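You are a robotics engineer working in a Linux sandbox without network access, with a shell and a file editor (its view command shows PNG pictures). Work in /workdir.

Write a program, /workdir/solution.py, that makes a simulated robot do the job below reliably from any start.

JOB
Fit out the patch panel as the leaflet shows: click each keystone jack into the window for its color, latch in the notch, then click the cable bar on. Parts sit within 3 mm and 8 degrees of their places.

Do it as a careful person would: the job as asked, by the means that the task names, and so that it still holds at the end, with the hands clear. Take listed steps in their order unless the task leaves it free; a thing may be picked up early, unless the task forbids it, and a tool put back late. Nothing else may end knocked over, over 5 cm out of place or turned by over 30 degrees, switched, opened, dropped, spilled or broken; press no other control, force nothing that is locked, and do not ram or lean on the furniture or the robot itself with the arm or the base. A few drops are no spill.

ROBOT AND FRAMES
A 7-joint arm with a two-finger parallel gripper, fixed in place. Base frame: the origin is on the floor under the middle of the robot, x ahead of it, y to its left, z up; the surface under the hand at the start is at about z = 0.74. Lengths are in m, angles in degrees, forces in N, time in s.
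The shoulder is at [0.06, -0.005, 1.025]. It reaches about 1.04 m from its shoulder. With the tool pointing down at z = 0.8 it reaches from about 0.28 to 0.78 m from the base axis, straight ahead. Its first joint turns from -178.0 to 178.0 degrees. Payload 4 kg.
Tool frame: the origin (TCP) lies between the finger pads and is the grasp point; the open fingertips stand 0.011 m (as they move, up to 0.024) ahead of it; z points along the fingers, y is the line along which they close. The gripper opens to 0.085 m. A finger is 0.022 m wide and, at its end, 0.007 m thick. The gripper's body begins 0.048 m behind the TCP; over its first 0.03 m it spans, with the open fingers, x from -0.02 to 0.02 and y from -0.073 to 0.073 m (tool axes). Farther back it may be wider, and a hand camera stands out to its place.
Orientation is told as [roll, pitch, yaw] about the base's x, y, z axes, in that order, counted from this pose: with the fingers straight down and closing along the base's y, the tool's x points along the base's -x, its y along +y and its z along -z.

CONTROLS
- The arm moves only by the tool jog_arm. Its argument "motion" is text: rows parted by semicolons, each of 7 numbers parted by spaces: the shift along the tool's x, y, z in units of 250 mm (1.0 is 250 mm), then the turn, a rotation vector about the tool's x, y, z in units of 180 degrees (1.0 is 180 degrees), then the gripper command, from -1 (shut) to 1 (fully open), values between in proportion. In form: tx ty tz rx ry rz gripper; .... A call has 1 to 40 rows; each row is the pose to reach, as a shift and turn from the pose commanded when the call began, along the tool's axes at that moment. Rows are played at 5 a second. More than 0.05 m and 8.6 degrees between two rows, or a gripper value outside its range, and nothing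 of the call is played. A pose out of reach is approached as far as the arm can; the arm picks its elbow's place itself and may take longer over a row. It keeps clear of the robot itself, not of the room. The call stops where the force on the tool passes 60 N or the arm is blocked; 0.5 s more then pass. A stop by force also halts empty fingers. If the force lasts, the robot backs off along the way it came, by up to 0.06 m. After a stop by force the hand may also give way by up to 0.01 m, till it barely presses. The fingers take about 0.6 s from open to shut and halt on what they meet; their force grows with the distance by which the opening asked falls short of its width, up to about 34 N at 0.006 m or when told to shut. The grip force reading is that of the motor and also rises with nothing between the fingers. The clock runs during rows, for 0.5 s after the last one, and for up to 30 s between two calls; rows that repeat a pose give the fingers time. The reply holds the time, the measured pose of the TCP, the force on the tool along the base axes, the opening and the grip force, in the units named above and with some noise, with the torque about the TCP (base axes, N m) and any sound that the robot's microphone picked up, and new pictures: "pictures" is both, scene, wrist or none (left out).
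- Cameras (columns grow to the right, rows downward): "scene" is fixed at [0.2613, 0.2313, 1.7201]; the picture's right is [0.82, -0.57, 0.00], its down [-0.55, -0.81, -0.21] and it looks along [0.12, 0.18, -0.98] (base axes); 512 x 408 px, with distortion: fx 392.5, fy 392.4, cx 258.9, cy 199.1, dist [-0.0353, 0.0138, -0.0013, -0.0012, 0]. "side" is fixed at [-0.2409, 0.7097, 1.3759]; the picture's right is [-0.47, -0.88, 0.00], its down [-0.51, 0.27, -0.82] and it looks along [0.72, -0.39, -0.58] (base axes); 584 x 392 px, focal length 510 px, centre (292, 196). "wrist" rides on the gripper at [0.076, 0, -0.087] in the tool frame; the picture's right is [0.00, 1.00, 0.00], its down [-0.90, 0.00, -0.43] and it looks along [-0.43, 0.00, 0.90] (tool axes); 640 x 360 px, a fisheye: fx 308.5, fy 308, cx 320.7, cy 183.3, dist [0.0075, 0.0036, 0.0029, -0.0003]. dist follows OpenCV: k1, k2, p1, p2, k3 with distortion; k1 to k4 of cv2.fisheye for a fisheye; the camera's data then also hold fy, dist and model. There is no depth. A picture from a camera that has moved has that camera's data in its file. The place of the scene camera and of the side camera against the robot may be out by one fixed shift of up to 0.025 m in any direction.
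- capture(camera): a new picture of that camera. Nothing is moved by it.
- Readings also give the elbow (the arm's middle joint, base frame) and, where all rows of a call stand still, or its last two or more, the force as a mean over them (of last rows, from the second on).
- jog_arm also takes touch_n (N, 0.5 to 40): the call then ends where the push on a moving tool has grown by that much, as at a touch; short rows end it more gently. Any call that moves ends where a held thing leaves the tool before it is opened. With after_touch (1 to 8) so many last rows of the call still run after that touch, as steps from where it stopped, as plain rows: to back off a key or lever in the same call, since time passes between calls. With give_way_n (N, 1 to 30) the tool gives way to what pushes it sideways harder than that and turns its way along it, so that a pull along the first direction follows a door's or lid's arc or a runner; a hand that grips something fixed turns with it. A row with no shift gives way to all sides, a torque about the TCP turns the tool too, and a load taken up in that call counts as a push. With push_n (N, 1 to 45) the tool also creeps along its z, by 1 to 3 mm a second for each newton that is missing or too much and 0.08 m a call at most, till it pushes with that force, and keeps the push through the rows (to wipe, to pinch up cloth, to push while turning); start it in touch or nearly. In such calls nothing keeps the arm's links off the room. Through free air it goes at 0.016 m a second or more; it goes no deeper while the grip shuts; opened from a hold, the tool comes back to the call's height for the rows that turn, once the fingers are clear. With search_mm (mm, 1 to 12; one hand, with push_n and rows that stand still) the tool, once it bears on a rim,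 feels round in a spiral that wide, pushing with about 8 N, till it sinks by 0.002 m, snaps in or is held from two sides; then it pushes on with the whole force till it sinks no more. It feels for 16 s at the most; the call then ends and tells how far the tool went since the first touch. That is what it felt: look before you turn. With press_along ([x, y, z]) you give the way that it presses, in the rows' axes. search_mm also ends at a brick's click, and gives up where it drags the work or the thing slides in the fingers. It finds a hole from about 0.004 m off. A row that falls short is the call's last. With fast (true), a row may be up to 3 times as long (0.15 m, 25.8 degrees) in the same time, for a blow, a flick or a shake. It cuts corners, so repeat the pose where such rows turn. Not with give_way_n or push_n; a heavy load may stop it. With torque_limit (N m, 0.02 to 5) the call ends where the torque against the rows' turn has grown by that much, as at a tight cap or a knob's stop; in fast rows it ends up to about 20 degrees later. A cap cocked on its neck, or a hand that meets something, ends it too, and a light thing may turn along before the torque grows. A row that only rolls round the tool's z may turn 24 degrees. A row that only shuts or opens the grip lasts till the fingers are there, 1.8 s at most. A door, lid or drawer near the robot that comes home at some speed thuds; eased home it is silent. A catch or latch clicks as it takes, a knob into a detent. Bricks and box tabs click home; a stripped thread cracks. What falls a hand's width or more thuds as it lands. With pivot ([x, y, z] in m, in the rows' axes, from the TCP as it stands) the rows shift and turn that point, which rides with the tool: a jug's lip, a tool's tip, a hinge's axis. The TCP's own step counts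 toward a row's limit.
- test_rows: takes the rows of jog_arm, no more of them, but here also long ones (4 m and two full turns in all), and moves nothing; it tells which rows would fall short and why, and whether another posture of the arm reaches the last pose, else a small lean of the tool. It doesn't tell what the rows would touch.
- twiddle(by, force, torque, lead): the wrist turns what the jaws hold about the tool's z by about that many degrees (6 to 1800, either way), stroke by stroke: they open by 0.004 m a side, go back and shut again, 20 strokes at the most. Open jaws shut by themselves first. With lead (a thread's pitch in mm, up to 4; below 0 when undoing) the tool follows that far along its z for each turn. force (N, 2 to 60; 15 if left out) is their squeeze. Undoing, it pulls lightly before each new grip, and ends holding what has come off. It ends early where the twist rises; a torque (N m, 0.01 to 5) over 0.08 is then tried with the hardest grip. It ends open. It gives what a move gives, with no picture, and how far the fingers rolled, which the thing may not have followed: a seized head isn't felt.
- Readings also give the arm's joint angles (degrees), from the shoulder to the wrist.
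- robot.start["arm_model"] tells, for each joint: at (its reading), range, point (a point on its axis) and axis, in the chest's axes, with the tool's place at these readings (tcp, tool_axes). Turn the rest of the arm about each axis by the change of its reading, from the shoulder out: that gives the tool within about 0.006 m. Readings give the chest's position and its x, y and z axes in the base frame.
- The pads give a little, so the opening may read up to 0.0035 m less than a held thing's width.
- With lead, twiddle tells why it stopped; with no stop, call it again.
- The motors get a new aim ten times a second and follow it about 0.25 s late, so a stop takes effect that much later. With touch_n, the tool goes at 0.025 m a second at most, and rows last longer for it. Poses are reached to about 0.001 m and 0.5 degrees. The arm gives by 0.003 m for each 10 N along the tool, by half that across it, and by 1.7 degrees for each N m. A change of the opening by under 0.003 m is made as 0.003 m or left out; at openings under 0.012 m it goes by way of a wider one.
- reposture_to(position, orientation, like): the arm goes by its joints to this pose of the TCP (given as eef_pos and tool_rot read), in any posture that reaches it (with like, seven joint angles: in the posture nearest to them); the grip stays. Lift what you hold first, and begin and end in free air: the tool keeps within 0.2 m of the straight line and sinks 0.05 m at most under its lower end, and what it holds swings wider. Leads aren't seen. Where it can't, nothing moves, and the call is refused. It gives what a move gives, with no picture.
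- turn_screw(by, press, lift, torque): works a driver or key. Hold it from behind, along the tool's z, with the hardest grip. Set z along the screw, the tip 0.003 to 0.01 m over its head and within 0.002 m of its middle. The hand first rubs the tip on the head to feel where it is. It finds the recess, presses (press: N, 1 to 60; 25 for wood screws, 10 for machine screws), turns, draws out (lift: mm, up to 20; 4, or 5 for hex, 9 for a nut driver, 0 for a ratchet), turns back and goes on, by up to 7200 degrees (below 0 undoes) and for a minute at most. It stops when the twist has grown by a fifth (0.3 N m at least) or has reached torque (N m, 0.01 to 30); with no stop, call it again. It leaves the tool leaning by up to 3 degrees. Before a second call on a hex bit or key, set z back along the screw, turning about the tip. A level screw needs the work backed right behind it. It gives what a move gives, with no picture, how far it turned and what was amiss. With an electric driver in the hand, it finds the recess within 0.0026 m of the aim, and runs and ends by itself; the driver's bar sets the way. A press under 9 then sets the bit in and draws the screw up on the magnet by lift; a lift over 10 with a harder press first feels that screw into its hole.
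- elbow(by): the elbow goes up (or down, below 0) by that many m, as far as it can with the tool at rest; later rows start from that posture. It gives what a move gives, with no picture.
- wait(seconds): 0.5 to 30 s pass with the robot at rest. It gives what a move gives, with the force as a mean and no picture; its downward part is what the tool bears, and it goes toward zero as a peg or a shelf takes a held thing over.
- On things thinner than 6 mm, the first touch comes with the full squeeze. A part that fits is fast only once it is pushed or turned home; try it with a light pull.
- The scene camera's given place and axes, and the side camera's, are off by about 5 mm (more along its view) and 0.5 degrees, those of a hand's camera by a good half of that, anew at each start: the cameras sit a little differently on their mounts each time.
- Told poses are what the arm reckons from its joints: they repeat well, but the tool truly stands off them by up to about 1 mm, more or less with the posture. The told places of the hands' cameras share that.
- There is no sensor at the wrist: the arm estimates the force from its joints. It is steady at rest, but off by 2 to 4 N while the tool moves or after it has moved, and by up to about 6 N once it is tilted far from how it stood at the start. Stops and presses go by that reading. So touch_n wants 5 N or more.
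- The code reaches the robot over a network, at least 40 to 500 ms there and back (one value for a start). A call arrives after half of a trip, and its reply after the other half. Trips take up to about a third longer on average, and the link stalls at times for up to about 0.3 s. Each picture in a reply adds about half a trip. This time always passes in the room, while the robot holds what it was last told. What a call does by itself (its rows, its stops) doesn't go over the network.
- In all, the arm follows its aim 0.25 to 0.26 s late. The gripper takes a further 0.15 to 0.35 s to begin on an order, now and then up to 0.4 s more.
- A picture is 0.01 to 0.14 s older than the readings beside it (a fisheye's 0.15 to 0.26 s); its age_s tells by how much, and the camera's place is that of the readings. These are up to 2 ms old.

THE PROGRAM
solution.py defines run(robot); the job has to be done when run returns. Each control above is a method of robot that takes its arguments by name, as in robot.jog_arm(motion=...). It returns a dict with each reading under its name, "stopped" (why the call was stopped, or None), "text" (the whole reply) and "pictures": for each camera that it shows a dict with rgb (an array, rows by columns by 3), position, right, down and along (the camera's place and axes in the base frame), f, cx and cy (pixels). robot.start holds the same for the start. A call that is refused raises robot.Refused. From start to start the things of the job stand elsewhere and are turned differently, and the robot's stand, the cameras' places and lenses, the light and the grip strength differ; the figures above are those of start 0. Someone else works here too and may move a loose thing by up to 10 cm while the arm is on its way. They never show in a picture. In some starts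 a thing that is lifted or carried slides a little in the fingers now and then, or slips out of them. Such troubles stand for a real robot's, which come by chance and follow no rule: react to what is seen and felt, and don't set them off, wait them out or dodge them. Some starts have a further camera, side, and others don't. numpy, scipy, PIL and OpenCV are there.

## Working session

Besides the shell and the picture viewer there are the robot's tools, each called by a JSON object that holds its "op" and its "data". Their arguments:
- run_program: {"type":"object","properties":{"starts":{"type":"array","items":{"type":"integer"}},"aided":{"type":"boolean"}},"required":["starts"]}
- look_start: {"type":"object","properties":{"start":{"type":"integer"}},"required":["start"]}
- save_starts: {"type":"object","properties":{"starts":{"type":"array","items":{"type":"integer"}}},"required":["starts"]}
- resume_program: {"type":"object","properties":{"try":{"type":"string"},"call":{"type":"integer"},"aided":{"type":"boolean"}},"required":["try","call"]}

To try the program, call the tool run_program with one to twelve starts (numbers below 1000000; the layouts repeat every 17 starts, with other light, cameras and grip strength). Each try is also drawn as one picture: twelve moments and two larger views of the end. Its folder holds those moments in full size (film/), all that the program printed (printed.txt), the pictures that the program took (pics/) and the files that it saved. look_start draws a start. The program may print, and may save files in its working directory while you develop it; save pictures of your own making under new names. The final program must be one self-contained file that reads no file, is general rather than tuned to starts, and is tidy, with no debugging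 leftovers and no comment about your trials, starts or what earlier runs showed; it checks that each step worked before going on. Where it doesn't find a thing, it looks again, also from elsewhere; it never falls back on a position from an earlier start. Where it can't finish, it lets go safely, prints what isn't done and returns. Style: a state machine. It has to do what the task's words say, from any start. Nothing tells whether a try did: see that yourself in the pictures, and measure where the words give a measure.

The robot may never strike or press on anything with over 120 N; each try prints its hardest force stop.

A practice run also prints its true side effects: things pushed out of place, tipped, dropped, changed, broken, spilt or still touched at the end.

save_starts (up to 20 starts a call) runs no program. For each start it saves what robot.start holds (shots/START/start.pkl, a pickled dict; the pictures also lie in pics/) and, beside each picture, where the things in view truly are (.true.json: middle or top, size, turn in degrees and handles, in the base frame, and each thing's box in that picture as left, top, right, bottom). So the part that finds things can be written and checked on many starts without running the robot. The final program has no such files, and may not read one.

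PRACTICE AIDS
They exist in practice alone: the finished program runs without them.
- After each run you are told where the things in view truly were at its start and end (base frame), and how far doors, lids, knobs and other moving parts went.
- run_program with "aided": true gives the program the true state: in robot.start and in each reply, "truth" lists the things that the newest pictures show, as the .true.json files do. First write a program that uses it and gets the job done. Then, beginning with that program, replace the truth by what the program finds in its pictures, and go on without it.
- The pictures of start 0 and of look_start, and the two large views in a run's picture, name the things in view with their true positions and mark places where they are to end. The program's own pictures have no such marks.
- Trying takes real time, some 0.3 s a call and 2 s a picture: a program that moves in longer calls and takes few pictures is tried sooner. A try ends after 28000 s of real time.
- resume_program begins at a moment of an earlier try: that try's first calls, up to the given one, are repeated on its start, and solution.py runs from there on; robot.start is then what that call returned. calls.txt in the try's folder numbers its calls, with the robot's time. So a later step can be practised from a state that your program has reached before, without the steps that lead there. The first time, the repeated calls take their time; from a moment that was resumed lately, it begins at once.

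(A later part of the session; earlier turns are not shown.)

```bash
cd /workdir/dev && cat b.sh && wc -l s*.py && cat s1_core.py s2_panel.py
```

```text
#!/bin/bash
/workdir/dev/mk.sh s1_core.py s2_panel.py s3_jack.py s4_bar.py s5_bench.py s6_plan.py s7_job.py "$@"
  480 s1_core.py
  133 s2_panel.py
  221 s3_jack.py
  117 s4_bar.py
  162 s5_bench.py
  241 s6_plan.py
  486 s7_job.py
   20 seq.py
 1860 total
"""Fit out a keystone patch panel: click eight jacks into their windows, then the cable bar onto its pins.

Everything is found with the cameras. Loose parts lie on their sides, so each is first stood
up on a free spot of the board, gripped again from above, and then pressed home.
Lengths are in metres, poses are 4 x 4 matrices in the base frame unless noted.
"""
import collections
import functools
import itertools

import cv2
import numpy as np
from scipy.optimize import least_squares
from scipy.spatial import cKDTree
from scipy.spatial.transform import Rotation

MM = 1e-3
EX, EY, EZ = np.eye(3)


def boxes_mm(*rows):
    """Boxes from rows (x0, x1, y0, y1, z0, z1) in mm, as an array [box, low or high, axis] in m."""
    return np.array(rows, float).reshape(-1, 3, 2).transpose(0, 2, 1) * MM


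# ---------------------------------------------------------------------------------------------
# The kit
# ---------------------------------------------------------------------------------------------

# The leaflet's colours for windows 1 to 8, which is also its order of assembly.
COLOURS = ("blue", "orange", "green", "white", "red", "yellow", "purple", "pink")
BAR = "cable bar"

# Panel frame: origin in the middle of the plate's top, x from window 1 to 8, y toward the notches.
PITCH = 24 * MM
WINDOW_X = (np.arange(8) - 3.5) * PITCH
PIN_X, PIN_HEIGHT = 111 * MM, 12 * MM
BOARD_TOP, TABLE_TOP = -11 * MM, -19 * MM
BOARD = boxes_mm((-300, 300, -140, 110, -19, -11))
PANEL = boxes_mm((-130.5, 130.5, -27.5, 27.5, -11, 0),
                 (-115, -107, -4, 4, 0, 12), (107, 115, -4, 4, 0, 12))
TABLE_HEIGHT = 0.74
LEAFLET_WIDTH = 0.42

# Jack frame: origin in the middle of the nose's face, z toward the toothed rear, y toward the latch.
JACK = boxes_mm((-7.15, 7.15, -8, 8, 0, 8.3), (-8.2, 8.2, -9.3, 8, 8.3, 22.5), (3.3, 8.2, -9.3, 8, 22.5, 28.3),
                (-8.2, -3.3, -9.3, 8, 22.5, 28.3), (-3, 3, 8, 11.5, 0.2, 14.3))
JACK_MIDDLE = np.array([0, -0.2, 14.5]) * MM
JACK_SEAT_DEPTH = 8 * MM

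# Bar frame: origin midway between the feet, x along the rail, z from the feet to the rail.
RAIL = boxes_mm((-119, 119, -5.8, 5.8, 35, 44))[0]
LEG_RADIUS = 7.4 * MM
LYING_ROLL = 99  # on its side it rests on the rail, with its feet in the air
BAR_SHAPE = np.concatenate([RAIL[None], boxes_mm((-118.4, -103.6, -7.4, 7.4, 0, 35), (103.6, 118.4, -7.4, 7.4, 0, 35))])


def shape_of(name):
    return BAR_SHAPE if name == BAR else JACK


def entry_height(name):
    """How far above its seat a part meets the window's rim or the pins' tops."""
    return PIN_HEIGHT if name == BAR else JACK_SEAT_DEPTH


def own_middle(name):
    return RAIL.mean(0) if name == BAR else JACK_MIDDLE


# ---------------------------------------------------------------------------------------------
# Poses and shapes
# ---------------------------------------------------------------------------------------------

def pose(position=(0, 0, 0), rotation=np.eye(3)):
    matrix = np.eye(4)
    matrix[:3, :3], matrix[:3, 3] = rotation, position
    return matrix


def turn(axis, degrees):
    return pose(rotation=cv2.Rodrigues(np.radians(degrees) * np.asarray(axis, float))[0])


def step_pose(vector):
    """The pose for a shift and a rotation vector (radians), six numbers in all; also for rows of them."""
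    vector = np.array(vector, float)
    matrix = np.zeros(vector.shape[:-1] + (4, 4)) + np.eye(4)
    matrix[..., :3, :3], matrix[..., :3, 3] = Rotation.from_rotvec(vector[..., 3:]).as_matrix(), vector[..., :3]
    return matrix


def shifted(matrix, shift):
    return pose(shift) @ matrix


def inverse(matrix):
    return np.linalg.inv(matrix)


def apply(matrix, points):
    """Points moved by a pose, or by each of a stack of poses."""
    shift = matrix[:3, 3] if matrix.ndim == 2 else matrix[:, None, :3, 3]
    return np.asarray(points) @ np.swapaxes(matrix[..., :3, :3], -1, -2) + shift


def unit(vectors):
    vectors = np.asarray(vectors, float)
    return vectors / np.maximum(np.linalg.norm(vectors, axis=-1, keepdims=True), 1e-12)


def rotation_vector(matrix):
    return Rotation.from_matrix(matrix[..., :3, :3]).as_rotvec()


def distance(a, b):
    return np.linalg.norm(a[..., :3, 3] - b[..., :3, 3], axis=-1)


def angle_between(a, b):
    return np.degrees(np.arccos(np.clip(np.sum(unit(a) * unit(b), axis=-1), -1, 1)))


def turn_between(a, b):
    return np.degrees(np.linalg.norm(rotation_vector(inverse(a) @ b), axis=-1))


def aligning(a, b):
    """The shortest rotation that takes direction a to direction b."""
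    return turn(unit(np.cross(a, b)), angle_between(a, b))


def wrap(degrees):
    return (degrees + 180) % 360 - 180


def surface_points(boxes, spacing):
    """Points on the faces of boxes, about that far apart, corners included."""
    points = []
    for low, high in boxes:
        lines = [np.linspace(a, b, int(np.ceil((b - a) / spacing)) + 1) for a, b in zip(low, high)]
        grid = np.stack(np.meshgrid(*lines), -1).reshape(-1, 3)
        points.append(grid[((grid == low) | (grid == high)).any(1)])
    return np.concatenate(points)


def grown(boxes, margin):
    return boxes + np.array([[-margin], [margin]])


def box_distance(boxes, points):
    """Signed distance from each point to the nearest of the boxes."""
    gap = np.abs(points[:, None] - boxes.mean(1)) - (boxes[:, 1] - boxes[:, 0]) / 2
    return (np.linalg.norm(np.maximum(gap, 0), axis=2) + np.minimum(gap.max(2), 0)).min(1)


def blocked(boxes, points, rays):
    """Whether rays that leave from points run into the boxes."""
    reach = (grown(boxes, -0.03 * MM) - points[:, None, None]) / (rays[:, None, None] + 1e-12)
    enter, leave = reach.min(2).max(2), reach.max(2).min(2)
    return ((enter < leave) & (leave > 0)).any(1)


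def ramp(value, low, high):
    return np.clip((value - low) / (high - low), 0, 1)


def ray_miss(boxes, origins, rays):
    """How far rays pass outside the outline of boxes (negative where they hit them)."""
    d = [np.ascontiguousarray(rays[..., i], np.float32) for i in range(3)]
    o = [np.ascontiguousarray(origins[..., i], np.float32) for i in range(3)]
    planes = []
    for j, k in ((0, 1), (1, 2), (2, 0)):
        length = np.hypot(d[j], d[k]) + 1e-9
        a, b = d[j] / length, d[k] / length
        planes.append((j, k, a, b, np.abs(a), np.abs(b), a * o[k] - b * o[j]))
    nearest = np.inf
    for low, high in boxes.astype(np.float32):
        mid, half = (low + high) / 2, (high - low) / 2
        gaps = [np.abs(a * mid[k] - b * mid[j] - offset) - size_a * half[k] - size_b * half[j]
                for j, k, a, b, size_a, size_b, offset in planes]
        nearest = np.minimum(nearest, np.maximum(np.maximum(gaps[0], gaps[1]), gaps[2]))
    return nearest


# ---------------------------------------------------------------------------------------------
# The hand and the arm
# ---------------------------------------------------------------------------------------------

TOOL_DOWN = np.diag([-1.0, 1, -1, 1])
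FULL_OPENING = 85 * MM
TIP = 24 * MM
ARM_STIFFNESS = 2200.0
UPPER_ARM, FOREARM, WRIST_TO_TCP = 0.421, 0.314, 0.3095
SHOULDER = np.array([0.06, 0, 1.025])
HAND_BODY = boxes_mm((-15, 15, -43, 43, -105, -50), (-38, 38, -38, 38, -340, -105),
                     (-57, -31, -16, 16, -122, -85), (64, 100, -14, 14, -117, -85),
                     (35, 70, -6, 6, -130, -100), (35, 80, -49, 49, -172, -140))


@functools.lru_cache(maxsize=None)
def finger_boxes(opening_mm):
    """Pads (the first two boxes) and links of both fingers in the tool frame."""
    h = opening_mm / 2
    tip = np.sqrt(57.5 ** 2 - (h - 5.7) ** 2) - 33.3
    rows = [(-11, 11, h, h + 7, tip - 38, tip), (-8, 8, h + 7, h + 13, tip - 38, tip - 5),
            (-14, 14, h + 1, h + 17, tip - 58, tip - 37), (-7, 7, h + 15, h + 31, tip - 58, tip - 41)]
    for share in (0.15, 0.4, 0.65, 0.9):
        y, z = (h + 7.5) * (1 - share) + 13 * share, (tip - 50) * (1 - share) - 84 * share
        rows.append((-20, 20, y - 7, y + 7, z - 9, z + 9))
        y, z = (h + 24) * (1 - share) + (56 + h / 4) * share, (tip - 50) * (1 - share) + (tip - 98) * share
        rows.append((-7, 7, y - 9, y + 9, z - 9, z + 9))
    return boxes_mm(*[box for x0, x1, y0, y1, z0, z1 in rows
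                      for box in ((x0, x1, y0, y1, z0, z1), (x0, x1, -y1, -y0, z0, z1))])


def hand_boxes(opening):
    return np.concatenate([finger_boxes(round(opening / MM)), HAND_BODY])


def posture(tools):
    """Wrist distance from the shoulder, wrist bend (in and across the arm's plane) and last joint angle."""
    x_axis, z_axis = tools[..., :3, 0], tools[..., :3, 2]
    to_wrist = tools[..., :3, 3] - WRIST_TO_TCP * z_axis - SHOULDER
    span = np.linalg.norm(to_wrist, axis=-1)
    along = unit(to_wrist)
    side = unit(np.cross(EZ, along))
    dip = np.arccos(np.clip((FOREARM ** 2 + span ** 2 - UPPER_ARM ** 2) / (2 * FOREARM * span), -1, 1))
    forearm = along * np.cos(dip)[..., None] - np.cross(along, side) * np.sin(dip)[..., None]
    inward = np.cross(side, forearm)
    bend = np.degrees(np.arctan2(np.sum(z_axis * inward, -1), np.sum(z_axis * forearm, -1)))
    across = np.degrees(np.arcsin(np.sum(z_axis * side, -1).clip(-1, 1)))
    hinge = unit(np.cross(forearm, z_axis) * np.where(bend < 0, -1, 1)[..., None] + 0.2 * side)
    roll = np.degrees(np.arctan2(np.sum(x_axis * hinge, -1), np.sum(x_axis * np.cross(hinge, z_axis), -1)))
    return span, bend, across, wrap(180 - roll)


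def strain(tools):
    """How awkward tool poses are for the arm: about 0 when easy, over 1 near the end of a joint."""
    span, bend, across, roll = posture(tools)
    total = np.degrees(np.arccos(np.cos(np.radians(bend)) * np.cos(np.radians(across))))

    def excess(value, easy, hard):
        return np.maximum((value - easy) / (hard - easy), 0) ** 2

    return (excess(span, 0.62, 0.722) + excess(span, 0.72, 0.728) + excess(span, 0.36, 0.262)
            + excess(total, 80, 112) + excess(np.abs(roll), 90, 160)
            + ramp(bend, 25, -10) ** 2 * (0.3 + excess(np.abs(across), 0, 35)))


def within_reach(tool):
    """The pose, shifted toward or away from the shoulder if the arm would be stretched or folded too far."""
    to_wrist = tool[:3, 3] - WRIST_TO_TCP * tool[:3, 2] - SHOULDER
    span = np.linalg.norm(to_wrist)
    return shifted(tool, unit(to_wrist) * (np.clip(span, 0.275, 0.722) - span))


def swing_and_twist(tool):
    """The tool's lean from straight down as a rotation vector, and its yaw before leaning (degrees)."""
    lean = aligning(EZ, -tool[:3, 2])
    upright = inverse(lean) @ tool @ TOOL_DOWN
    return rotation_vector(lean), np.degrees(np.arctan2(upright[1, 0], upright[0, 0]))


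def azimuth(point):
    return np.degrees(np.arctan2(point[1] - SHOULDER[1], point[0] - SHOULDER[0]))


def straight(start, end, step=0.02, degrees=6.0):
    """Poses on the direct way from start to end, end included."""
    shift, spin = end[:3, 3] - start[:3, 3], rotation_vector(inverse(start) @ end)
    count = int(max(1, np.ceil(np.linalg.norm(shift) / step), np.ceil(np.degrees(np.linalg.norm(spin)) / degrees)))
    return [shifted(start, shift * s) @ step_pose(np.r_[0, 0, 0, spin * s]) for s in np.arange(1, count + 1) / count]


def sweep(start, end, last_joint=None, step=0.035, degrees=7.0):
    """Poses from start to end that turn the hand the way round which the last joint allows."""
    lean_0, twist_0 = swing_and_twist(start)
    lean_1, twist_1 = swing_and_twist(end)
    bearing_0, bearing_1 = azimuth(start[:3, 3]), azimuth(end[:3, 3])
    roll_0 = posture(start)[3] if last_joint is None else last_joint
    roll_1 = posture(end)[3]
    spin = (roll_1 + wrap(180 + twist_1 - bearing_1 - roll_1) + bearing_1
            - roll_0 - wrap(180 + twist_0 - bearing_0 - roll_0) - bearing_0)
    shift = end[:3, 3] - start[:3, 3]
    angle = np.hypot(spin, np.degrees(np.linalg.norm(lean_1 - lean_0)))
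    count = int(np.ceil(1.15 * max(np.linalg.norm(shift) / step, angle / degrees))) + 1
    shares = np.arange(1, count + 1) / count
    shares -= 0.15 * np.sin(2 * np.pi * shares) / (2 * np.pi)
    return [step_pose(np.r_[start[:3, 3] + shift * s, lean_0 + (lean_1 - lean_0) * s])
            @ turn(EZ, twist_0 + spin * s) @ TOOL_DOWN for s in shares]


class Arm:
    """Plays tool poses on the robot and keeps its latest readings."""

    def __init__(self, robot):
        self.robot = robot
        self.asked_opening = FULL_OPENING
        self.clicks = self.pops = 0  # how often a latch was heard to take, and to let go
        self.read(robot.start)

    def read(self, reply):
        rotation = Rotation.from_euler("xyz", reply["tool_rot"], degrees=True).as_matrix()
        self.tool = pose(reply["eef_pos"], rotation) @ TOOL_DOWN
        self.last_joint = reply["joint angles"][-1]
        self.opening = reply["gripper_width"]
        self.push = reply.get("mean force", reply["ft_force"])[2]
        self.stopped = reply["stopped"]
        heard = " ".join(line for line in reply["text"].splitlines() if line.startswith("heard"))
        self.clicks += heard.count("snap") + heard.count("click")
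        self.pops += heard.count("pop")

    @property
    def latched(self):
        return self.clicks - self.pops

    def rows(self, poses):
        """The poses as motion text, with turns that count on past a half turn."""
        steps = inverse(self.tool) @ np.array(poses)
        turns = rotation_vector(steps) / np.pi
        for before, now in zip(turns, turns[1:]):
            now[:] = min(now, now - 2 * unit(now), key=lambda option: np.linalg.norm(option - before))
        grip = np.full(len(steps), self.asked_opening / FULL_OPENING * 2 - 1)
        return ";".join(" ".join(f"{value:.6f}" for value in row)
                        for row in np.column_stack([steps[:, :3, 3] / 0.25, turns, grip]))

    def play(self, poses, **options):
        """Go through the poses, in calls of under half a turn; False where the robot stopped or fell short."""
        while poses:
            count = max(1, np.argmax(np.r_[turn_between(self.tool, np.array(poses[:40])), 180] > 170))
            part, poses = poses[:count], poses[count:]
            self.read(self.robot.jog_arm(motion=self.rows(part), **options))
            if self.stopped or distance(self.tool, part[-1]) > 8 * MM or turn_between(self.tool, part[-1]) > 4:
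                return False
        return True

    def move(self, goal, step=0.02, **options):
        return self.play(straight(self.tool, goal, step) + [goal], **options)

    def lift(self, height, step=0.02, **options):
        return self.move(shifted(self.tool, EZ * height), step, **options)

    def hold_still(self, rows=4, **options):
        self.play([self.tool] * rows, **options)

    def grip(self, opening):
        self.asked_opening = opening
        self.hold_still()

    def unload(self):
        """Rise by as much as the arm has given under its push."""
        if self.push > 4:
            self.lift((self.push - 2) / ARM_STIFFNESS, 4 * MM)

    def can_play(self, poses):
        """Ask the robot whether its joints allow this way."""
        picked = [poses[i] for i in np.unique(np.linspace(0, len(poses) - 1, 40).round().astype(int))]
        try:
            return "short by" not in self.robot.test_rows(motion=self.rows(picked))["text"]
        except self.robot.Refused:
            return True


# ---------------------------------------------------------------------------------------------
# Pictures
# ---------------------------------------------------------------------------------------------

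@functools.lru_cache(maxsize=None)
def fisheye_rays(height, width, fx, fy, cx, cy, dist):
    x, y = np.meshgrid((np.arange(width) - cx) / fx, (np.arange(height) - cy) / fy)
    radius = np.hypot(x, y) + 1e-9
    angle = radius
    for _ in range(8):
        angle = radius / np.polyval([*dist[::-1], 1], angle ** 2)
    return np.stack([x / radius * np.sin(angle), y / radius * np.sin(angle), np.cos(angle)], -1)


class View:
    """A picture with its camera. `mount` corrects the told place of the camera, in its own axes."""

    def __init__(self, picture, mount=np.eye(4), tool=None, opening=None):
        axes = np.column_stack([picture["right"], picture["down"], picture["along"]])
        self.told = pose(picture["position"], Rotation.from_matrix(axes).as_matrix())
        self.mount, self.tool, self.opening = mount, tool, opening
        self.rgb = picture["rgb"].astype(np.float32)
        self.focal = np.array([picture["f"], picture.get("fy", picture["f"])])
        self.centre = np.array([picture["cx"], picture["cy"]])
        self.dist = tuple(picture.get("dist", (0, 0, 0, 0, 0)))
        self.fisheye = picture.get("model") == "fisheye"

    @property
    def camera(self):
        return self.told @ self.mount

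    @property
    def own_rays(self):
        return fisheye_rays(*self.rgb.shape[:2], *self.focal, *self.centre, self.dist)

    def clear(self):
        """1 where a pixel shows the scene, 0 where it shows the fingers or the lens's rim."""
        if self.tool is None:
            return np.ones(self.rgb.shape[:2], np.float32)
        camera = inverse(self.tool) @ self.camera
        rays = self.own_rays[::2, ::2]
        miss = ray_miss(hand_boxes(self.opening)[:-5], camera[:3, 3], rays @ camera[:3, :3].T)
        clear = ((miss > 2 * MM) & (rays[..., 2] > 0.47)).astype(np.float32)
        clear[-4:] = 0
        return cv2.resize(clear, self.rgb.shape[1::-1], interpolation=cv2.INTER_NEAREST)

    def project(self, points, camera=None):
        camera = self.camera if camera is None else camera
        x, y, z = np.tensordot(camera[:3, :3].T, np.asarray(points) - camera[:3, 3], (1, -1))
        radius = np.sqrt(x * x + y * y) + 1e-12
        if self.fisheye:
            off_axis, terms = np.arctan2(radius, z), self.dist
        else:
            off_axis, terms = np.minimum(radius / np.maximum(z, 1e-3), 1.5), self.dist[:2]
        scale = off_axis * np.polyval([*terms[::-1], 1], off_axis ** 2) / radius
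        return np.stack([x * scale * self.focal[0] + self.centre[0], y * scale * self.focal[1] + self.centre[1]], -1)

    def sees(self, points):
        return sample(self.clear, self.project(points), outside=0) > 0.99


def sample(image, pixels, outside=None):
    """The image's values at pixel positions of any array shape."""
    grid = np.asarray(pixels, np.float32)
    grid = grid if grid.ndim == 3 else grid.reshape(1, -1, 2)
    border = cv2.BORDER_REPLICATE if outside is None else cv2.BORDER_CONSTANT
    values = cv2.remap(image, grid, None, cv2.INTER_LINEAR, borderMode=border, borderValue=(outside or 0,) * 4)
    return values.reshape(np.shape(pixels)[:-1] + image.shape[2:])


def blur(image, sigma):
    return cv2.GaussianBlur(np.asarray(image, np.float32), (0, 0), sigma)


def chroma(rgb):
    """Colour without brightness: the logarithms of red over green and of blue over green."""
    log = np.log(np.asarray(rgb) + 6.0)
    return np.stack([log[..., 0] - log[..., 1], log[..., 2] - log[..., 1]], -1)


class Map:
    """A level grid of points in some frame, onto which pictures are laid out as seen from above."""

    def __init__(self, frame, x_range, y_range, z, cell):
        self.frame, self.cell = frame, cell
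        x, y = np.meshgrid(np.arange(*x_range, cell), np.arange(*y_range, cell))
        self.local = np.stack([x, y, np.full_like(x, z)], -1)
        self.points = apply(frame, self.local)

    def lay_out(self, view):
        pixels = view.project(self.points)
        return sample(view.rgb, pixels), sample(view.clear, pixels, outside=0) > 0.99

    def match(self, layers, stencil, reach, angles):
        """The best place for each angle of a stencil(x, y) -> one weight per layer, as (score, pose), best first."""
        count = int(reach / self.cell)
        x, y = np.meshgrid(*[np.arange(-count, count + 1) * self.cell] * 2)
        found = []
        for angle in angles:
            c, s = np.cos(np.radians(angle)), np.sin(np.radians(angle))
            weights = stencil(c * x + s * y, c * y - s * x)
            score = sum(cv2.filter2D(np.float32(layer), -1, np.float32(weight), borderType=cv2.BORDER_CONSTANT)
                        for layer, weight in zip(layers, weights))
            best = np.unravel_index(score.argmax(), score.shape)
            found.append((float(score[best]), self.frame @ pose(self.local[best]) @ turn(EZ, angle)))
        return sorted(found, key=lambda item: -item[0])


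def patch(inside):
    """Weights that average over a part of a stencil."""
    return inside / inside.sum()


def rectangle(x, y, half_x, half_y):
    return (np.abs(x) < half_x) & (np.abs(y) < half_y)


# ---------------------------------------------------------------------------------------------
# Finding the board and the panel
# ---------------------------------------------------------------------------------------------

def facing_robot(panel):
    """The panel's pose or its half turn, whichever has the notches away from the robot."""
    return panel if panel[:3, 1] @ (panel[:3, 3] - SHOULDER) > 0 else panel @ turn(EZ, 180)


def find_board(view):
    """A rough pose of the panel from the blue board in a picture of the room, or None."""
    grid = Map(np.eye(4), (-0.9, 1.1), (-1.0, 1.0), TABLE_HEIGHT + 0.008, 0.008)
    rgb, seen = grid.lay_out(view)
    seen &= np.linalg.norm(grid.local[..., :2], axis=-1) < 1.0
    if not seen.any():
        return None
    colour = chroma(blur(rgb, 0.8))
    colour -= np.median(colour[seen], axis=0)
    blue = seen & (colour[..., 1] - colour[..., 0] > 0.25) & (colour[..., 1] > 0.12)

    def stencil(x, y):
        board = rectangle(x, y, 0.3, 0.125)
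        return [patch(board & ~rectangle(x, y, 0.13, 0.04)) - patch(rectangle(x, y, 0.34, 0.165) & ~board)]

    score, board = grid.match([blue], stencil, 0.38, range(0, 180, 3))[0]
    return facing_robot(board) @ pose((0, -BOARD[0, :, 1].mean(), -BOARD_TOP)) if score > 0.3 else None


def find_panel(view, rough):
    """The panel's pose to a few mm from a picture that shows all of it, or None."""
    grid = Map(rough, (-0.3, 0.3), (-0.2, 0.2), 0, 1.5 * MM)
    rgb, seen = grid.lay_out(view)
    light = np.log(rgb.mean(-1) + 6)
    light = (light - np.median(light[seen])) * seen

    def stencil(x, y):
        plate = rectangle(x, y, 0.125, 0.022)
        label = rectangle(x, y + 0.019, 0.096, 0.003)
        windows = rectangle(x % PITCH - PITCH / 2, y, 0.007, 0.008) & (np.abs(x) < 0.096)
        rim = rectangle(x, y, 0.1305, 0.0275) & ~plate
        return [0.5 * patch(rim) + 0.3 * patch(label) + 0.2 * patch(windows) - patch(plate & ~label & ~windows)]

    angles = np.arange(-16, 16.1, 1.0)
    score, panel = grid.match([light], stencil, 0.135, np.r_[angles, angles + 180])[0]
    return panel if score > 0.3 else None


def panel_edges(eye):
    """Points on the panel's sharp edges as seen from `eye`, with their direction and their brighter side."""
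    edges = []

    def add(start, end, bright, count):
        for share in np.linspace(0, 1, count):
            edges.append([np.add(start, np.subtract(end, start) * share) * MM, unit(np.subtract(end, start)), bright])

    def rim(outward, half):
        return (half + 0.2, -2) if eye @ outward > half * MM else (half, 0)

    y, z = rim(EY, 22.3)
    add((-120, y, z), (120, y, z), EY, 60)
    add((-93, -15.8, 0.1), (93, -15.8, 0.1), -EY, 50)
    for sign in (-1, 1):
        y, z = rim(-EY, 22.3)
        add((sign * 99, -y, z), (sign * 122, -y, z), -EY, 10)
        x, z = rim(sign * EX, 125.2)
        add((sign * x, -19, z), (sign * x, 19, z), sign * EX, 20)
        add((sign * 96, -20, 0.1), (sign * 96, -17.5, 0.1), -sign * EX, 5)
    for middle in WINDOW_X / MM:
        sign = np.sign(eye[0] / MM - middle)
        if abs(eye[0] / MM - middle) > 25:
            add((middle + sign * 7.9, -5, -0.3), (middle + sign * 7.9, 5, -0.3), -sign * EX, 4)
    return np.array(edges).transpose(1, 0, 2)


def edge_normals(view, points, directions):
    pixels = view.project(points)
    along = unit(view.project(points + directions * MM) - pixels)
    return pixels, along[:, ::-1] * (-1, 1)


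def edge_profile(image, pixels, normals, reach):
    """Offsets (px) along the normals, and the change of the image across each of them."""
    offsets = np.arange(-reach - 1, reach + 1.01, 0.5)
    values = sample(image, pixels[:, None] + normals[:, None] * offsets[:, None])
    return offsets[2:-2], values[:, 4:] - values[:, :-4]


def peak(offsets, strength):
    """Offset and height of each row's highest value; the height is 0 where that lies at the row's end."""
    rows, best = np.arange(len(strength)), strength.argmax(1)
    inner = best.clip(1, len(offsets) - 2)
    before, top, after = (strength[rows, inner + k] for k in (-1, 0, 1))
    fine = 0.5 * (before - after) / np.minimum(before - 2 * top + after, -1e-6)
    return offsets[inner] + 0.5 * fine.clip(-1, 1), top * (inner == best)


def fit_panel(views, panel, free_height=False, free_mount=False, hidden=None, reaches=(6, 4, 2.5, 2)):
    """Fit the panel's pose, on request with its height and the hand camera's mount, to its edges in the views.

    Returns the pose, the mount and the share of the edge points in view that agree with them.
    `hidden` tells for a view and points which of them are covered by parts.
    """
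    mount = views[0].mount
    spread = np.r_[4 * MM, 4 * MM, 4 * MM * free_height, 0.03, [3 * MM] * 3, [0.006] * 3]
    x = np.zeros(10 if free_mount else 4)

    def unpack(x):
        value = x * spread[:len(x)]
        return panel @ step_pose(np.r_[value[:3], 0, 0, value[3]]), step_pose(value[4:]) if free_mount else mount

    def residuals(x):
        moved, eye = unpack(x)
        return np.concatenate([np.sum((view.project(apply(moved, points), view.told @ eye) - targets) * normals, 1)
                               for view, points, normals, targets in matches] + [x])

    for reach in reaches:
        moved, eye = unpack(x)
        matches, in_view = [], 0
        for view in views:
            view.mount = eye
            points, directions, bright = panel_edges(apply(inverse(moved), view.camera[:3, 3]))
            world = apply(moved, points)
            pixels, normals = edge_normals(view, world, directions @ moved[:3, :3].T)
            normals *= np.sign(np.sum((view.project(apply(moved, points + bright * MM)) - pixels) * normals, 1))[:, None]
            offset, height = peak(*edge_profile(view.rgb.mean(-1), pixels, normals, reach))
            seen = view.sees(world) & (~hidden(view, world) if hidden else True)
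            good = seen & (height > 10)
            in_view += seen.sum()
            matches.append((view, points[good], normals[good], (pixels + normals * offset[:, None])[good]))
        x = least_squares(residuals, x, loss="soft_l1", f_scale=0.4, max_nfev=12).x
    return *unpack(x), np.sum(np.abs(residuals(x)[:-len(x)]) < 1.0) / max(in_view, 30)
```

```bash
cd /workdir/dev && cat s3_jack.py s4_bar.py
```

```text
# ---------------------------------------------------------------------------------------------
# Fitting a part's pose to pictures
# ---------------------------------------------------------------------------------------------

# Chroma of the plastics, counted from that of the blue board, so that the camera's cast drops out.
TINTS = {"blue": (-0.27, 0.51), "orange": (0.77, -0.82), "green": (-0.70, -0.77), "white": (0.14, -0.13),
         "red": (1.14, -0.13), "yellow": (0.29, -1.43), "purple": (0.56, 0.57), "pink": (0.63, 0.10)}
GREY_TINT = np.array([0.09, -0.10])

# Stages of a fit: the probes' distance from an edge, and the picture's blur in pixels.
COARSE, MEDIUM, FINE = (2 * MM, 2.5), (1 * MM, 1.3), (0.55 * MM, 0.6)


def likeness(name, tint):
    """From 0 to 1: how much a tint is that of the named jack."""
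    if name == "white":
        return np.exp(-np.sum((tint - TINTS[name]) ** 2, -1) / 0.012)
    own, seen = np.subtract(TINTS[name], GREY_TINT), tint - GREY_TINT
    start = 0.3 if name == "blue" else 0.2
    return ramp(seen @ own / (own @ own), start, start + 0.45) * ramp(angle_between(seen, own), 24, 13)


@functools.lru_cache(maxsize=None)
def box_edges(is_bar):
    """Points along the edges of the jack or of the bar's rail, and the edges' directions."""
    boxes, spacing = (RAIL[None], 2.5 * MM) if is_bar else (JACK, 1.6 * MM)
    points, directions = [], []
    for box, axis, first, second in itertools.product(boxes, range(3), (0, 1), (0, 1)):
        along, across, other = np.roll(np.eye(3), -axis, 0)
        count = round((box[1] - box[0])[axis] / spacing)
        line = np.interp((np.arange(count) + 0.5) / count, (0, 1), box[:, axis])
        line = line[:, None] * along + box[first] * across + box[second] * other
        filled = sum(box_distance(boxes, line + 0.05 * MM * (a * across + b * other)) < 0
                     for a, b in itertools.product((-1, 1), repeat=2))
        points += list(line[filled % 2 == 1])
        directions += [along] * np.sum(filled % 2 == 1)
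    return np.array(points), np.array(directions)


def leg_edges(eye):
    """Points on the outlines of the bar's legs as seen from `eye`, and the outlines' directions."""
    points, directions = [], []
    for x in (-PIN_X, PIN_X):
        facing = unit((eye - x * EX) * (1, 1, 0))
        side = np.cross(EZ, facing)
        for sign, z in itertools.product((-1, 1), np.arange(1, 34, 3) * MM):
            points.append(x * EX + sign * LEG_RADIUS * side + z * EZ)
            directions.append(EZ)
        for angle in np.radians(np.arange(-75, 76 if eye[2] > 0 else 270, 10)):
            spoke = facing * np.cos(angle) + side * np.sin(angle)
            points.append(x * EX + LEG_RADIUS * spoke)
            directions.append(np.cross(EZ, spoke))
    return np.array(points), np.array(directions)


@functools.lru_cache(maxsize=None)
def dark_marks(is_bar):
    """Pairs of points on a part: one on a dark mark, the other beside it."""
    if is_bar:
        pairs = [((x + 2 * a, 1.1 * b, 44), (x + 4 * a, 3 * b, 44))
                 for x in WINDOW_X / MM for a, b in ((1, 0), (-1, 0), (0, 1), (0, -1))]
    else:
        port = [((x, 3.2 * side - 0.4, 0), (x, 4.8 * side - 0.4, 0)) for x in range(-4, 5, 2) for side in (-1, 1)]
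        port += [((4.8 * side, y, 0), (6.4 * side, y, 0)) for y in (-3, -1.3, 0.5, 2.2) for side in (-1, 1)]
        slots = [((x, y, z), (x, y + 1.6 * side, z)) for x in (-8.2, 8.2) for y in (-6.1, -2.47, 1.16, 4.8)
                 for z, side in ((23.4, 1), (24.6, -1), (25.8, 1), (27, -1))]
        tab = [((x, y, 15), (x, y, 12.5)) for x, y in ((-2, 11.5), (0, 11.5), (2, 11.5), (-3, 9.3), (-3, 10.6),
                                                       (3, 9.3), (3, 10.6))]
        pairs = port + slots + tab
    return np.array(pairs) * MM


@functools.lru_cache(maxsize=4096)
def probes(is_bar, eye, up, reach):
    """Pairs of points to compare in a picture taken from `eye` (part frame): first across edges, then at marks.

    Also returns for each edge whether its first point alone (1) or its second alone (-1) lies inside the outline.
    The bar's upright faces mirror the table, so of its rail only the face that looks `up` is used.
    """
    eye, boxes = np.array(eye), BAR_SHAPE if is_bar else JACK
    points, directions = box_edges(is_bar)
    seen = ~blocked(boxes, points, eye - points)
    if is_bar:
        legs, leg_directions = leg_edges(eye)
        seen = np.r_[seen & (points @ up > (RAIL @ up).max() - 0.1 * MM), ~blocked(RAIL[None], legs, eye - legs)]
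        points, directions = np.concatenate([points, legs]), np.concatenate([directions, leg_directions])
    points, directions = points[seen], directions[seen]
    across = np.cross(directions, unit(eye - points))
    keep = np.linalg.norm(across, axis=1) > np.arange(len(points)) * 0.618 % 1
    pairs = points[keep, None] + unit(across[keep])[:, None] * np.array([[1], [-1]]) * reach
    inside = ray_miss(boxes, eye, unit(pairs - eye)) < 0.05 * MM
    marks = dark_marks(is_bar)
    marks = marks[~blocked(boxes, marks[:, 1], eye - marks[:, 1])]
    return np.concatenate([pairs, marks]), inside[:, 0] * 1.0 - inside[:, 1]


class Evidence:
    """Scores poses of one part against pictures: edges where it has edges, its colour inside, its marks dark."""

    def __init__(self, name, views, bench, place):
        self.name, self.views, self.chroma = name, views, bench.chroma
        self.layers = []
        for view in views:
            colour = 0 * view.clear if name == BAR else likeness(name, chroma(blur(view.rgb, 0.5)) - bench.chroma)
            eye, rays = view.camera[:3, 3], view.own_rays[2::4, 2::4] @ view.camera[:3, :3].T
            points = eye + rays * (np.linalg.norm(place - eye) - 8 * MM)
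            covered = bench.hidden(eye, points.reshape(-1, 3), name).reshape(rays.shape[:2])
            covered = cv2.resize(np.float32(covered), view.clear.shape[::-1]) > 0.5
            image, usable = np.dstack([view.rgb, colour]), np.where(covered | (view.clear == 0), np.nan, 1)[..., None]
            self.layers.append({stage: np.float32(blur(image, stage[1]) * usable) for stage in (COARSE, MEDIUM, FINE)})
        self.random = np.random.default_rng(0)

    def votes(self, poses, stage):
        """For each view, what each probe says of each of a stack of poses that are turned much alike; NaN if hidden."""
        cell = 10 * stage[0]
        up = tuple(np.round(poses[0, 2, :3] / np.abs(poses[0, 2, :3]).max() * 0.51)) if self.name == BAR else None
        for view, layers in zip(self.views, self.layers):
            eye = apply(inverse(poses[0]), view.camera[:3, 3])
            pairs, inside = probes(self.name == BAR, tuple(np.round(eye / cell) * cell), up, stage[0])
            values = sample(layers[stage], view.project(apply(poses, pairs.reshape(-1, 3))), outside=np.nan)
            step, count = values[:, ::2] - values[:, 1::2], len(inside)
            light = (values[:, ::2, :3] + values[:, 1::2, :3]) @ np.ones(3, np.float32) + 60
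            contrast = np.sqrt(step[:, :count, :3] ** 2 @ np.ones(3, np.float32)) / light[:, :count]
            darker = -(step[:, count:, :3] @ np.ones(3, np.float32)) / light[:, count:]
            yield np.hstack([contrast / (contrast + 0.03) - 0.35 + step[:, :count, 3] * inside,
                             darker / (np.abs(darker) + 0.08) * 1.5 - 0.2])

    def score(self, poses, stage):
        return sum(np.nansum(votes, 1) for votes in self.votes(poses, stage)) / len(self.views) / 100

    def agreement(self, part):
        """The mean vote for a pose in each view that shows enough of it: about 0.5 if right, below 0 if nothing is there."""
        return [np.nanmean(votes) for votes in self.votes(part[None], FINE) if np.isfinite(votes).sum() > 30]

    def confirms(self, part, expected=False):
        """Whether every view bears the pose out; less is asked where the part was expected."""
        votes = self.agreement(part)
        return bool(votes) and min(votes) > (0.05 if self.name == BAR else 0.14 if expected else 0.18)

    def improve(self, part, stage, spread, rounds, bonus=None):
        """Climb from a pose by rounds of random steps, of `spread` along and about the part's own axes."""
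        pivot = pose(own_middle(self.name))
        for _ in range(rounds):
            steps = self.random.normal(size=(24, 6)) * spread
            steps = np.concatenate([np.zeros((1, 6)), steps, -steps])
            poses = part @ pivot @ step_pose(steps) @ inverse(pivot)
            scores = self.score(poses, stage) + (bonus(poses) if bonus else 0)
            part = part @ pivot @ step_pose(steps[np.argsort(-scores)[:6]].mean(0)) @ inverse(pivot)
        return float((self.score(part[None], stage) + (bonus(part[None]) if bonus else 0))[0]), part

    def narrow(self, guesses, spread, counts, bonus=None):
        """Refine guesses (score, pose) stage by stage, keeping so many of them at each; returns them best first."""
        stages = ((COARSE, 1, 5), (MEDIUM, 0.5, 6), (FINE, 0.25, 5), (FINE, 0.1, 8))
        for count, (stage, share, rounds) in zip(counts, stages):
            if count:
                guesses = [self.improve(part, stage, spread * share, rounds, bonus) for _, part in ranked(guesses)[:count]]
        return ranked(guesses)

    def follow(self, part, normal):
        """The score and pose of a part that may have slid and turned a little, in a plane with that normal."""
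        middle, normal = own_middle(self.name), np.abs(normal @ part[:3, :3])
        spread = np.r_[(1 - 0.9 * normal) * MM, normal * (0.006 if self.name == BAR else 0.06)]

        def staying(poses):
            shift = (apply(inverse(part) @ poses, middle[None])[:, 0] - middle) / MM
            return -0.003 * np.sum(shift ** 2 * (1 + 20 * normal), -1) - 0.003 * turn_between(part, poses)

        guesses = [self.improve(part, COARSE, 1.5 * spread, 6, staying), (0, part)]
        return self.narrow(guesses, spread, (0, 2, 2, 1), staying)[0]

    def colour(self, part):
        """The name of the plastic that the views show where a jack would be."""
        points = apply(part, JACK_MIDDLE + surface_points(boxes_mm((-4, 4, -4, 4, -7, 7)), 3 * MM))
        tints = [chroma(sample(view.rgb, view.project(points))[view.sees(points)]) for view in self.views]
        tint = np.median(np.concatenate(tints + [np.zeros((1, 2))]), axis=0) - self.chroma
        if np.linalg.norm(tint - TINTS["white"]) < 0.16:
            return "white"
        return min((name for name in COLOURS if name != "white"),
                   key=lambda name: angle_between(tint - GREY_TINT, TINTS[name] - GREY_TINT))


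def ranked(guesses):
    return sorted(guesses, key=lambda guess: -guess[0])


JACK_SPREAD = np.array([MM, MM, MM, 0.1, 0.1, 0.1])


def fit_in_window(evidence, seat):
    """The score and pose of a jack that is in its window, though it may stand proud or lean."""
    rim = pose(JACK_SEAT_DEPTH * EZ)
    leans = [np.eye(4)] + [turn(axis, degrees) for axis in (EX, EY) for degrees in (-14, 14)]
    guesses = [(0, shifted(seat, EZ * rise * MM) @ rim @ lean @ inverse(rim)) for rise in (1, 4) for lean in leans]
    return evidence.narrow(guesses, JACK_SPREAD, (0, 10, 3, 1))[0]


def fit_jack(evidence, place, bench):
    """The score and pose of a jack that rests near a place, on any of its faces or aslant."""
    corners = surface_points(JACK, 1.0)
    faces = [turn(EY, 90 + slant) @ turn(EZ, 180 * side) for slant in (-22, 0, 22) for side in (0, 1)]
    faces += [turn(EX, angle) for angle in (0, 90, 180, -105)]
    shifts = step_pose([(x * MM, y * MM, 0, 0, 0, 0) for x in range(-6, 7, 3) for y in range(-6, 7, 3)])
    guesses = []
    for face in faces:
        found = []
        for angle in range(0, 360, 15):
            parts = shifts @ pose(place) @ turn(EZ, angle) @ face @ pose(-JACK_MIDDLE)
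            parts[:, 2, 3] -= bench.height(apply(parts, corners))
            scores = evidence.score(parts, COARSE)
            found.append((scores.max(), parts[scores.argmax()]))
        guesses += [guess for i, guess in enumerate(found) if guess[0] >= max(found[i - 1][0], found[(i + 1) % 24][0])]
    guesses = evidence.narrow(guesses, JACK_SPREAD, (24, 12, 4))
    seat = bench.seat(evidence.name)
    if np.linalg.norm((place - seat[:3, 3])[:2]) < 0.025:
        guesses = ranked(guesses + [evidence.follow(seat, EZ), fit_in_window(evidence, seat)])
    body = pose((0, -0.7 * MM, 14.2 * MM))
    twins = [(0, guesses[0][1] @ body @ turn(EY, end) @ turn(EZ, side) @ inverse(body))
             for end in (0, 180) for side in (0, 90, 180, 270)]
    return evidence.narrow(guesses + evidence.narrow(twins[1:], JACK_SPREAD, (0, 7, 3)), JACK_SPREAD, (0, 0, 2, 1))[0]


BAR_SPREAD = np.array([1.5 * MM, 1.2 * MM, 1.2 * MM, 0.08, 0.008, 0.008])


def fit_bar(evidence, rough_poses, bench):
    """The score and pose of the bar at rest, grown from rough poses that may also be rolled."""
    pivot, outline = pose(RAIL.mean(0)), surface_points(BAR_SHAPE, 16 * MM)

    def height(poses):
        return bench.height(apply(poses, outline))

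    def resting(poses):
        return -0.06 * np.maximum(np.abs(height(poses)) / MM - 0.7, 0)

    guesses = [rough @ pivot @ turn(EX, roll) @ inverse(pivot) @ pose((0, 0, 0.02)) @ turn(axis, pitch) @ pose((0, 0, -0.02))
               for rough in rough_poses for roll in (-16, -8, 0, 8, 16) for pitch in (-2, 0, 2)
               for axis in [rough[:3, :3].T @ np.cross(EZ, rough[:3, 0])]]
    guesses = [shifted(guess, -EZ * height(guess)) for guess in guesses]
    guesses = [(evidence.score(guess[None], COARSE)[0], guess) for guess in guesses]
    return evidence.narrow(guesses, BAR_SPREAD, (14, 8, 4, 1), resting)[0]


# ---------------------------------------------------------------------------------------------
# Surveying the table
# ---------------------------------------------------------------------------------------------

def board_chroma(views, panel):
    grid = Map(panel, (-0.29, 0.29), (-0.13, 0.1), BOARD_TOP, 5 * MM)
    return np.median(chroma(np.concatenate([rgb[seen] for rgb, seen in map(grid.lay_out, views)])), axis=0)


def light_on_plate(rgb, seen, eye, rays):
    """How much lighter a picture is than the panel's plate, where its rays (panel frame) end on the bare plate."""
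    x, y, _ = np.moveaxis(eye - rays * eye[2] / rays[..., 2:], -1, 0)
    window = rectangle(x % PITCH - PITCH / 2, y, 0.0095, 0.0105) & (np.abs(x) < 4 * PITCH)
    bare, light = seen & rectangle(x, y - 0.003, 0.122, 0.017) & ~window, rgb.mean(-1) + 6
    return bare * ramp(light / np.percentile(light[bare], 40), 1.4, 2) if bare.sum() > 100 else 0


def overhead(views, bench, names, z=None):
    """A map of the table, and for each colour how much the views show of it there.

    The map is level at a height z, or else runs through the jacks that may lie on each floor, leaving out the bar.
    Only what stands out from its surroundings counts as white; so do the bar and the leaflet's edges.
    """
    grid = Map(bench.panel, (-0.48, 0.48), (-0.24, 0.36), z or 0, 2 * MM)
    if z is None:
        grid.points[..., 2] = bench.floor(grid.points) + 8 * MM
    sums, weights = np.zeros((2, len(names), *grid.points.shape[:2]))
    for view in views:
        rgb, seen = grid.lay_out(view)
        rays = unit(grid.points - view.camera[:3, 3])
        weight = cv2.erode(np.float32(seen), np.ones((7, 7))) * ramp(-rays[..., 2], 0.4, 0.8)
        tint = chroma(blur(rgb, 0.7)) - bench.chroma

        def sight(frame):
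            return apply(inverse(frame), view.camera[:3, 3]), rays @ frame[:3, :3]

        if z is None and BAR in bench.parts:
            weight *= ray_miss(BAR_SHAPE, *sight(bench.parts[BAR])) > 3 * MM
        for i, name in enumerate(names):
            layer = likeness(name, tint)
            if name == "white":
                usual = cv2.medianBlur(np.uint8(rgb), 29)
                odd = ramp(np.linalg.norm(rgb - usual, axis=-1) / (usual.mean(-1) + 20), 0.1, 0.35)
                layer *= np.where(ray_miss(PANEL, *sight(bench.panel)) > 3 * MM, odd,
                                  1.5 * light_on_plate(rgb, seen, *sight(bench.panel)))
            sums[i] += weight * layer
            weights[i] += weight
    return grid, dict(zip(names, sums / (weights + 0.15)))


def spot_bar(views, bench):
    """Rough poses that the bar may have: lying on its side or standing."""
    def lying(x, y):
        shape = rectangle(x, y, 0.118, 0.006) | rectangle(np.abs(x) - PIN_X, y + 0.022, 0.007, 0.018)
        return [patch(shape) - patch(rectangle(x, y + 0.012, 0.135, 0.034) & ~shape)]

    def straight_rail(x, y):
        rail = rectangle(x, y, 0.118, 0.0075)
        return [patch(rail) - patch(rectangle(x, y, 0.14, 0.02) & ~rail)]

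    found = []
    for height, stencil, span, roll in ((7.5 * MM, lying, 360, -LYING_ROLL), (39.5 * MM, straight_rail, 180, 0)):
        grid, layers = overhead(views, bench, ["white"], BOARD_TOP + height + 4 * MM)
        layer, kept = layers["white"] * ~bench.on_leaflet(grid.points), []
        for _, place in grid.match([layer], stencil, 0.146, np.arange(0, span, 2)):
            if len(kept) < 2 and all(turn_between(place, other) > 8 for other in kept):
                kept.append(place)
        found += [shifted(place, -4 * MM * EZ) @ turn(EX, roll) @ pose(-RAIL.mean(0)) for place in kept]
    return found


def spot_leaflet(views, bench):
    """The middle of the leaflet's foot behind the board, with x along it, or None."""
    def stencil(x, y):
        foot = rectangle(x, y, LEAFLET_WIDTH / 2, 0.003)
        return [patch(foot) - patch(rectangle(x, y + 0.016, LEAFLET_WIDTH / 2, 0.01))
                - 0.2 * patch(rectangle(x, y, LEAFLET_WIDTH / 2 + 0.04, 0.003) & ~foot)]

    grid, layers = overhead(views, bench, ["white"], TABLE_TOP + 2 * MM)
    behind = grid.local[..., 1] > BOARD[0, 1, 1] + 0.015
    score, foot = grid.match([layers["white"] * behind], stencil, 0.26, np.arange(-40, 41, 1.5))[0]
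    return foot if score > 0.22 else None


def spot_jacks(views, bench, names):
    """For each name, the places where the views show a patch of that colour, likeliest first."""
    grid, layers = overhead(views, bench, names)
    free = ~bench.on_leaflet(grid.points) * ramp(grid.local[..., 1], -0.24, -0.19)
    places = {}
    for name, layer in layers.items():
        blob = blur(layer * free, 3) - 0.6 * blur(layer * free, 10)
        peaks = np.argwhere((blob == cv2.dilate(blob, np.ones((15, 15)))) & (blob > (0.07 if name == "white" else 0.15)))
        places[name] = [grid.points[row, column] for row, column in sorted(peaks, key=lambda at: -blob[tuple(at)])]
    return places
```

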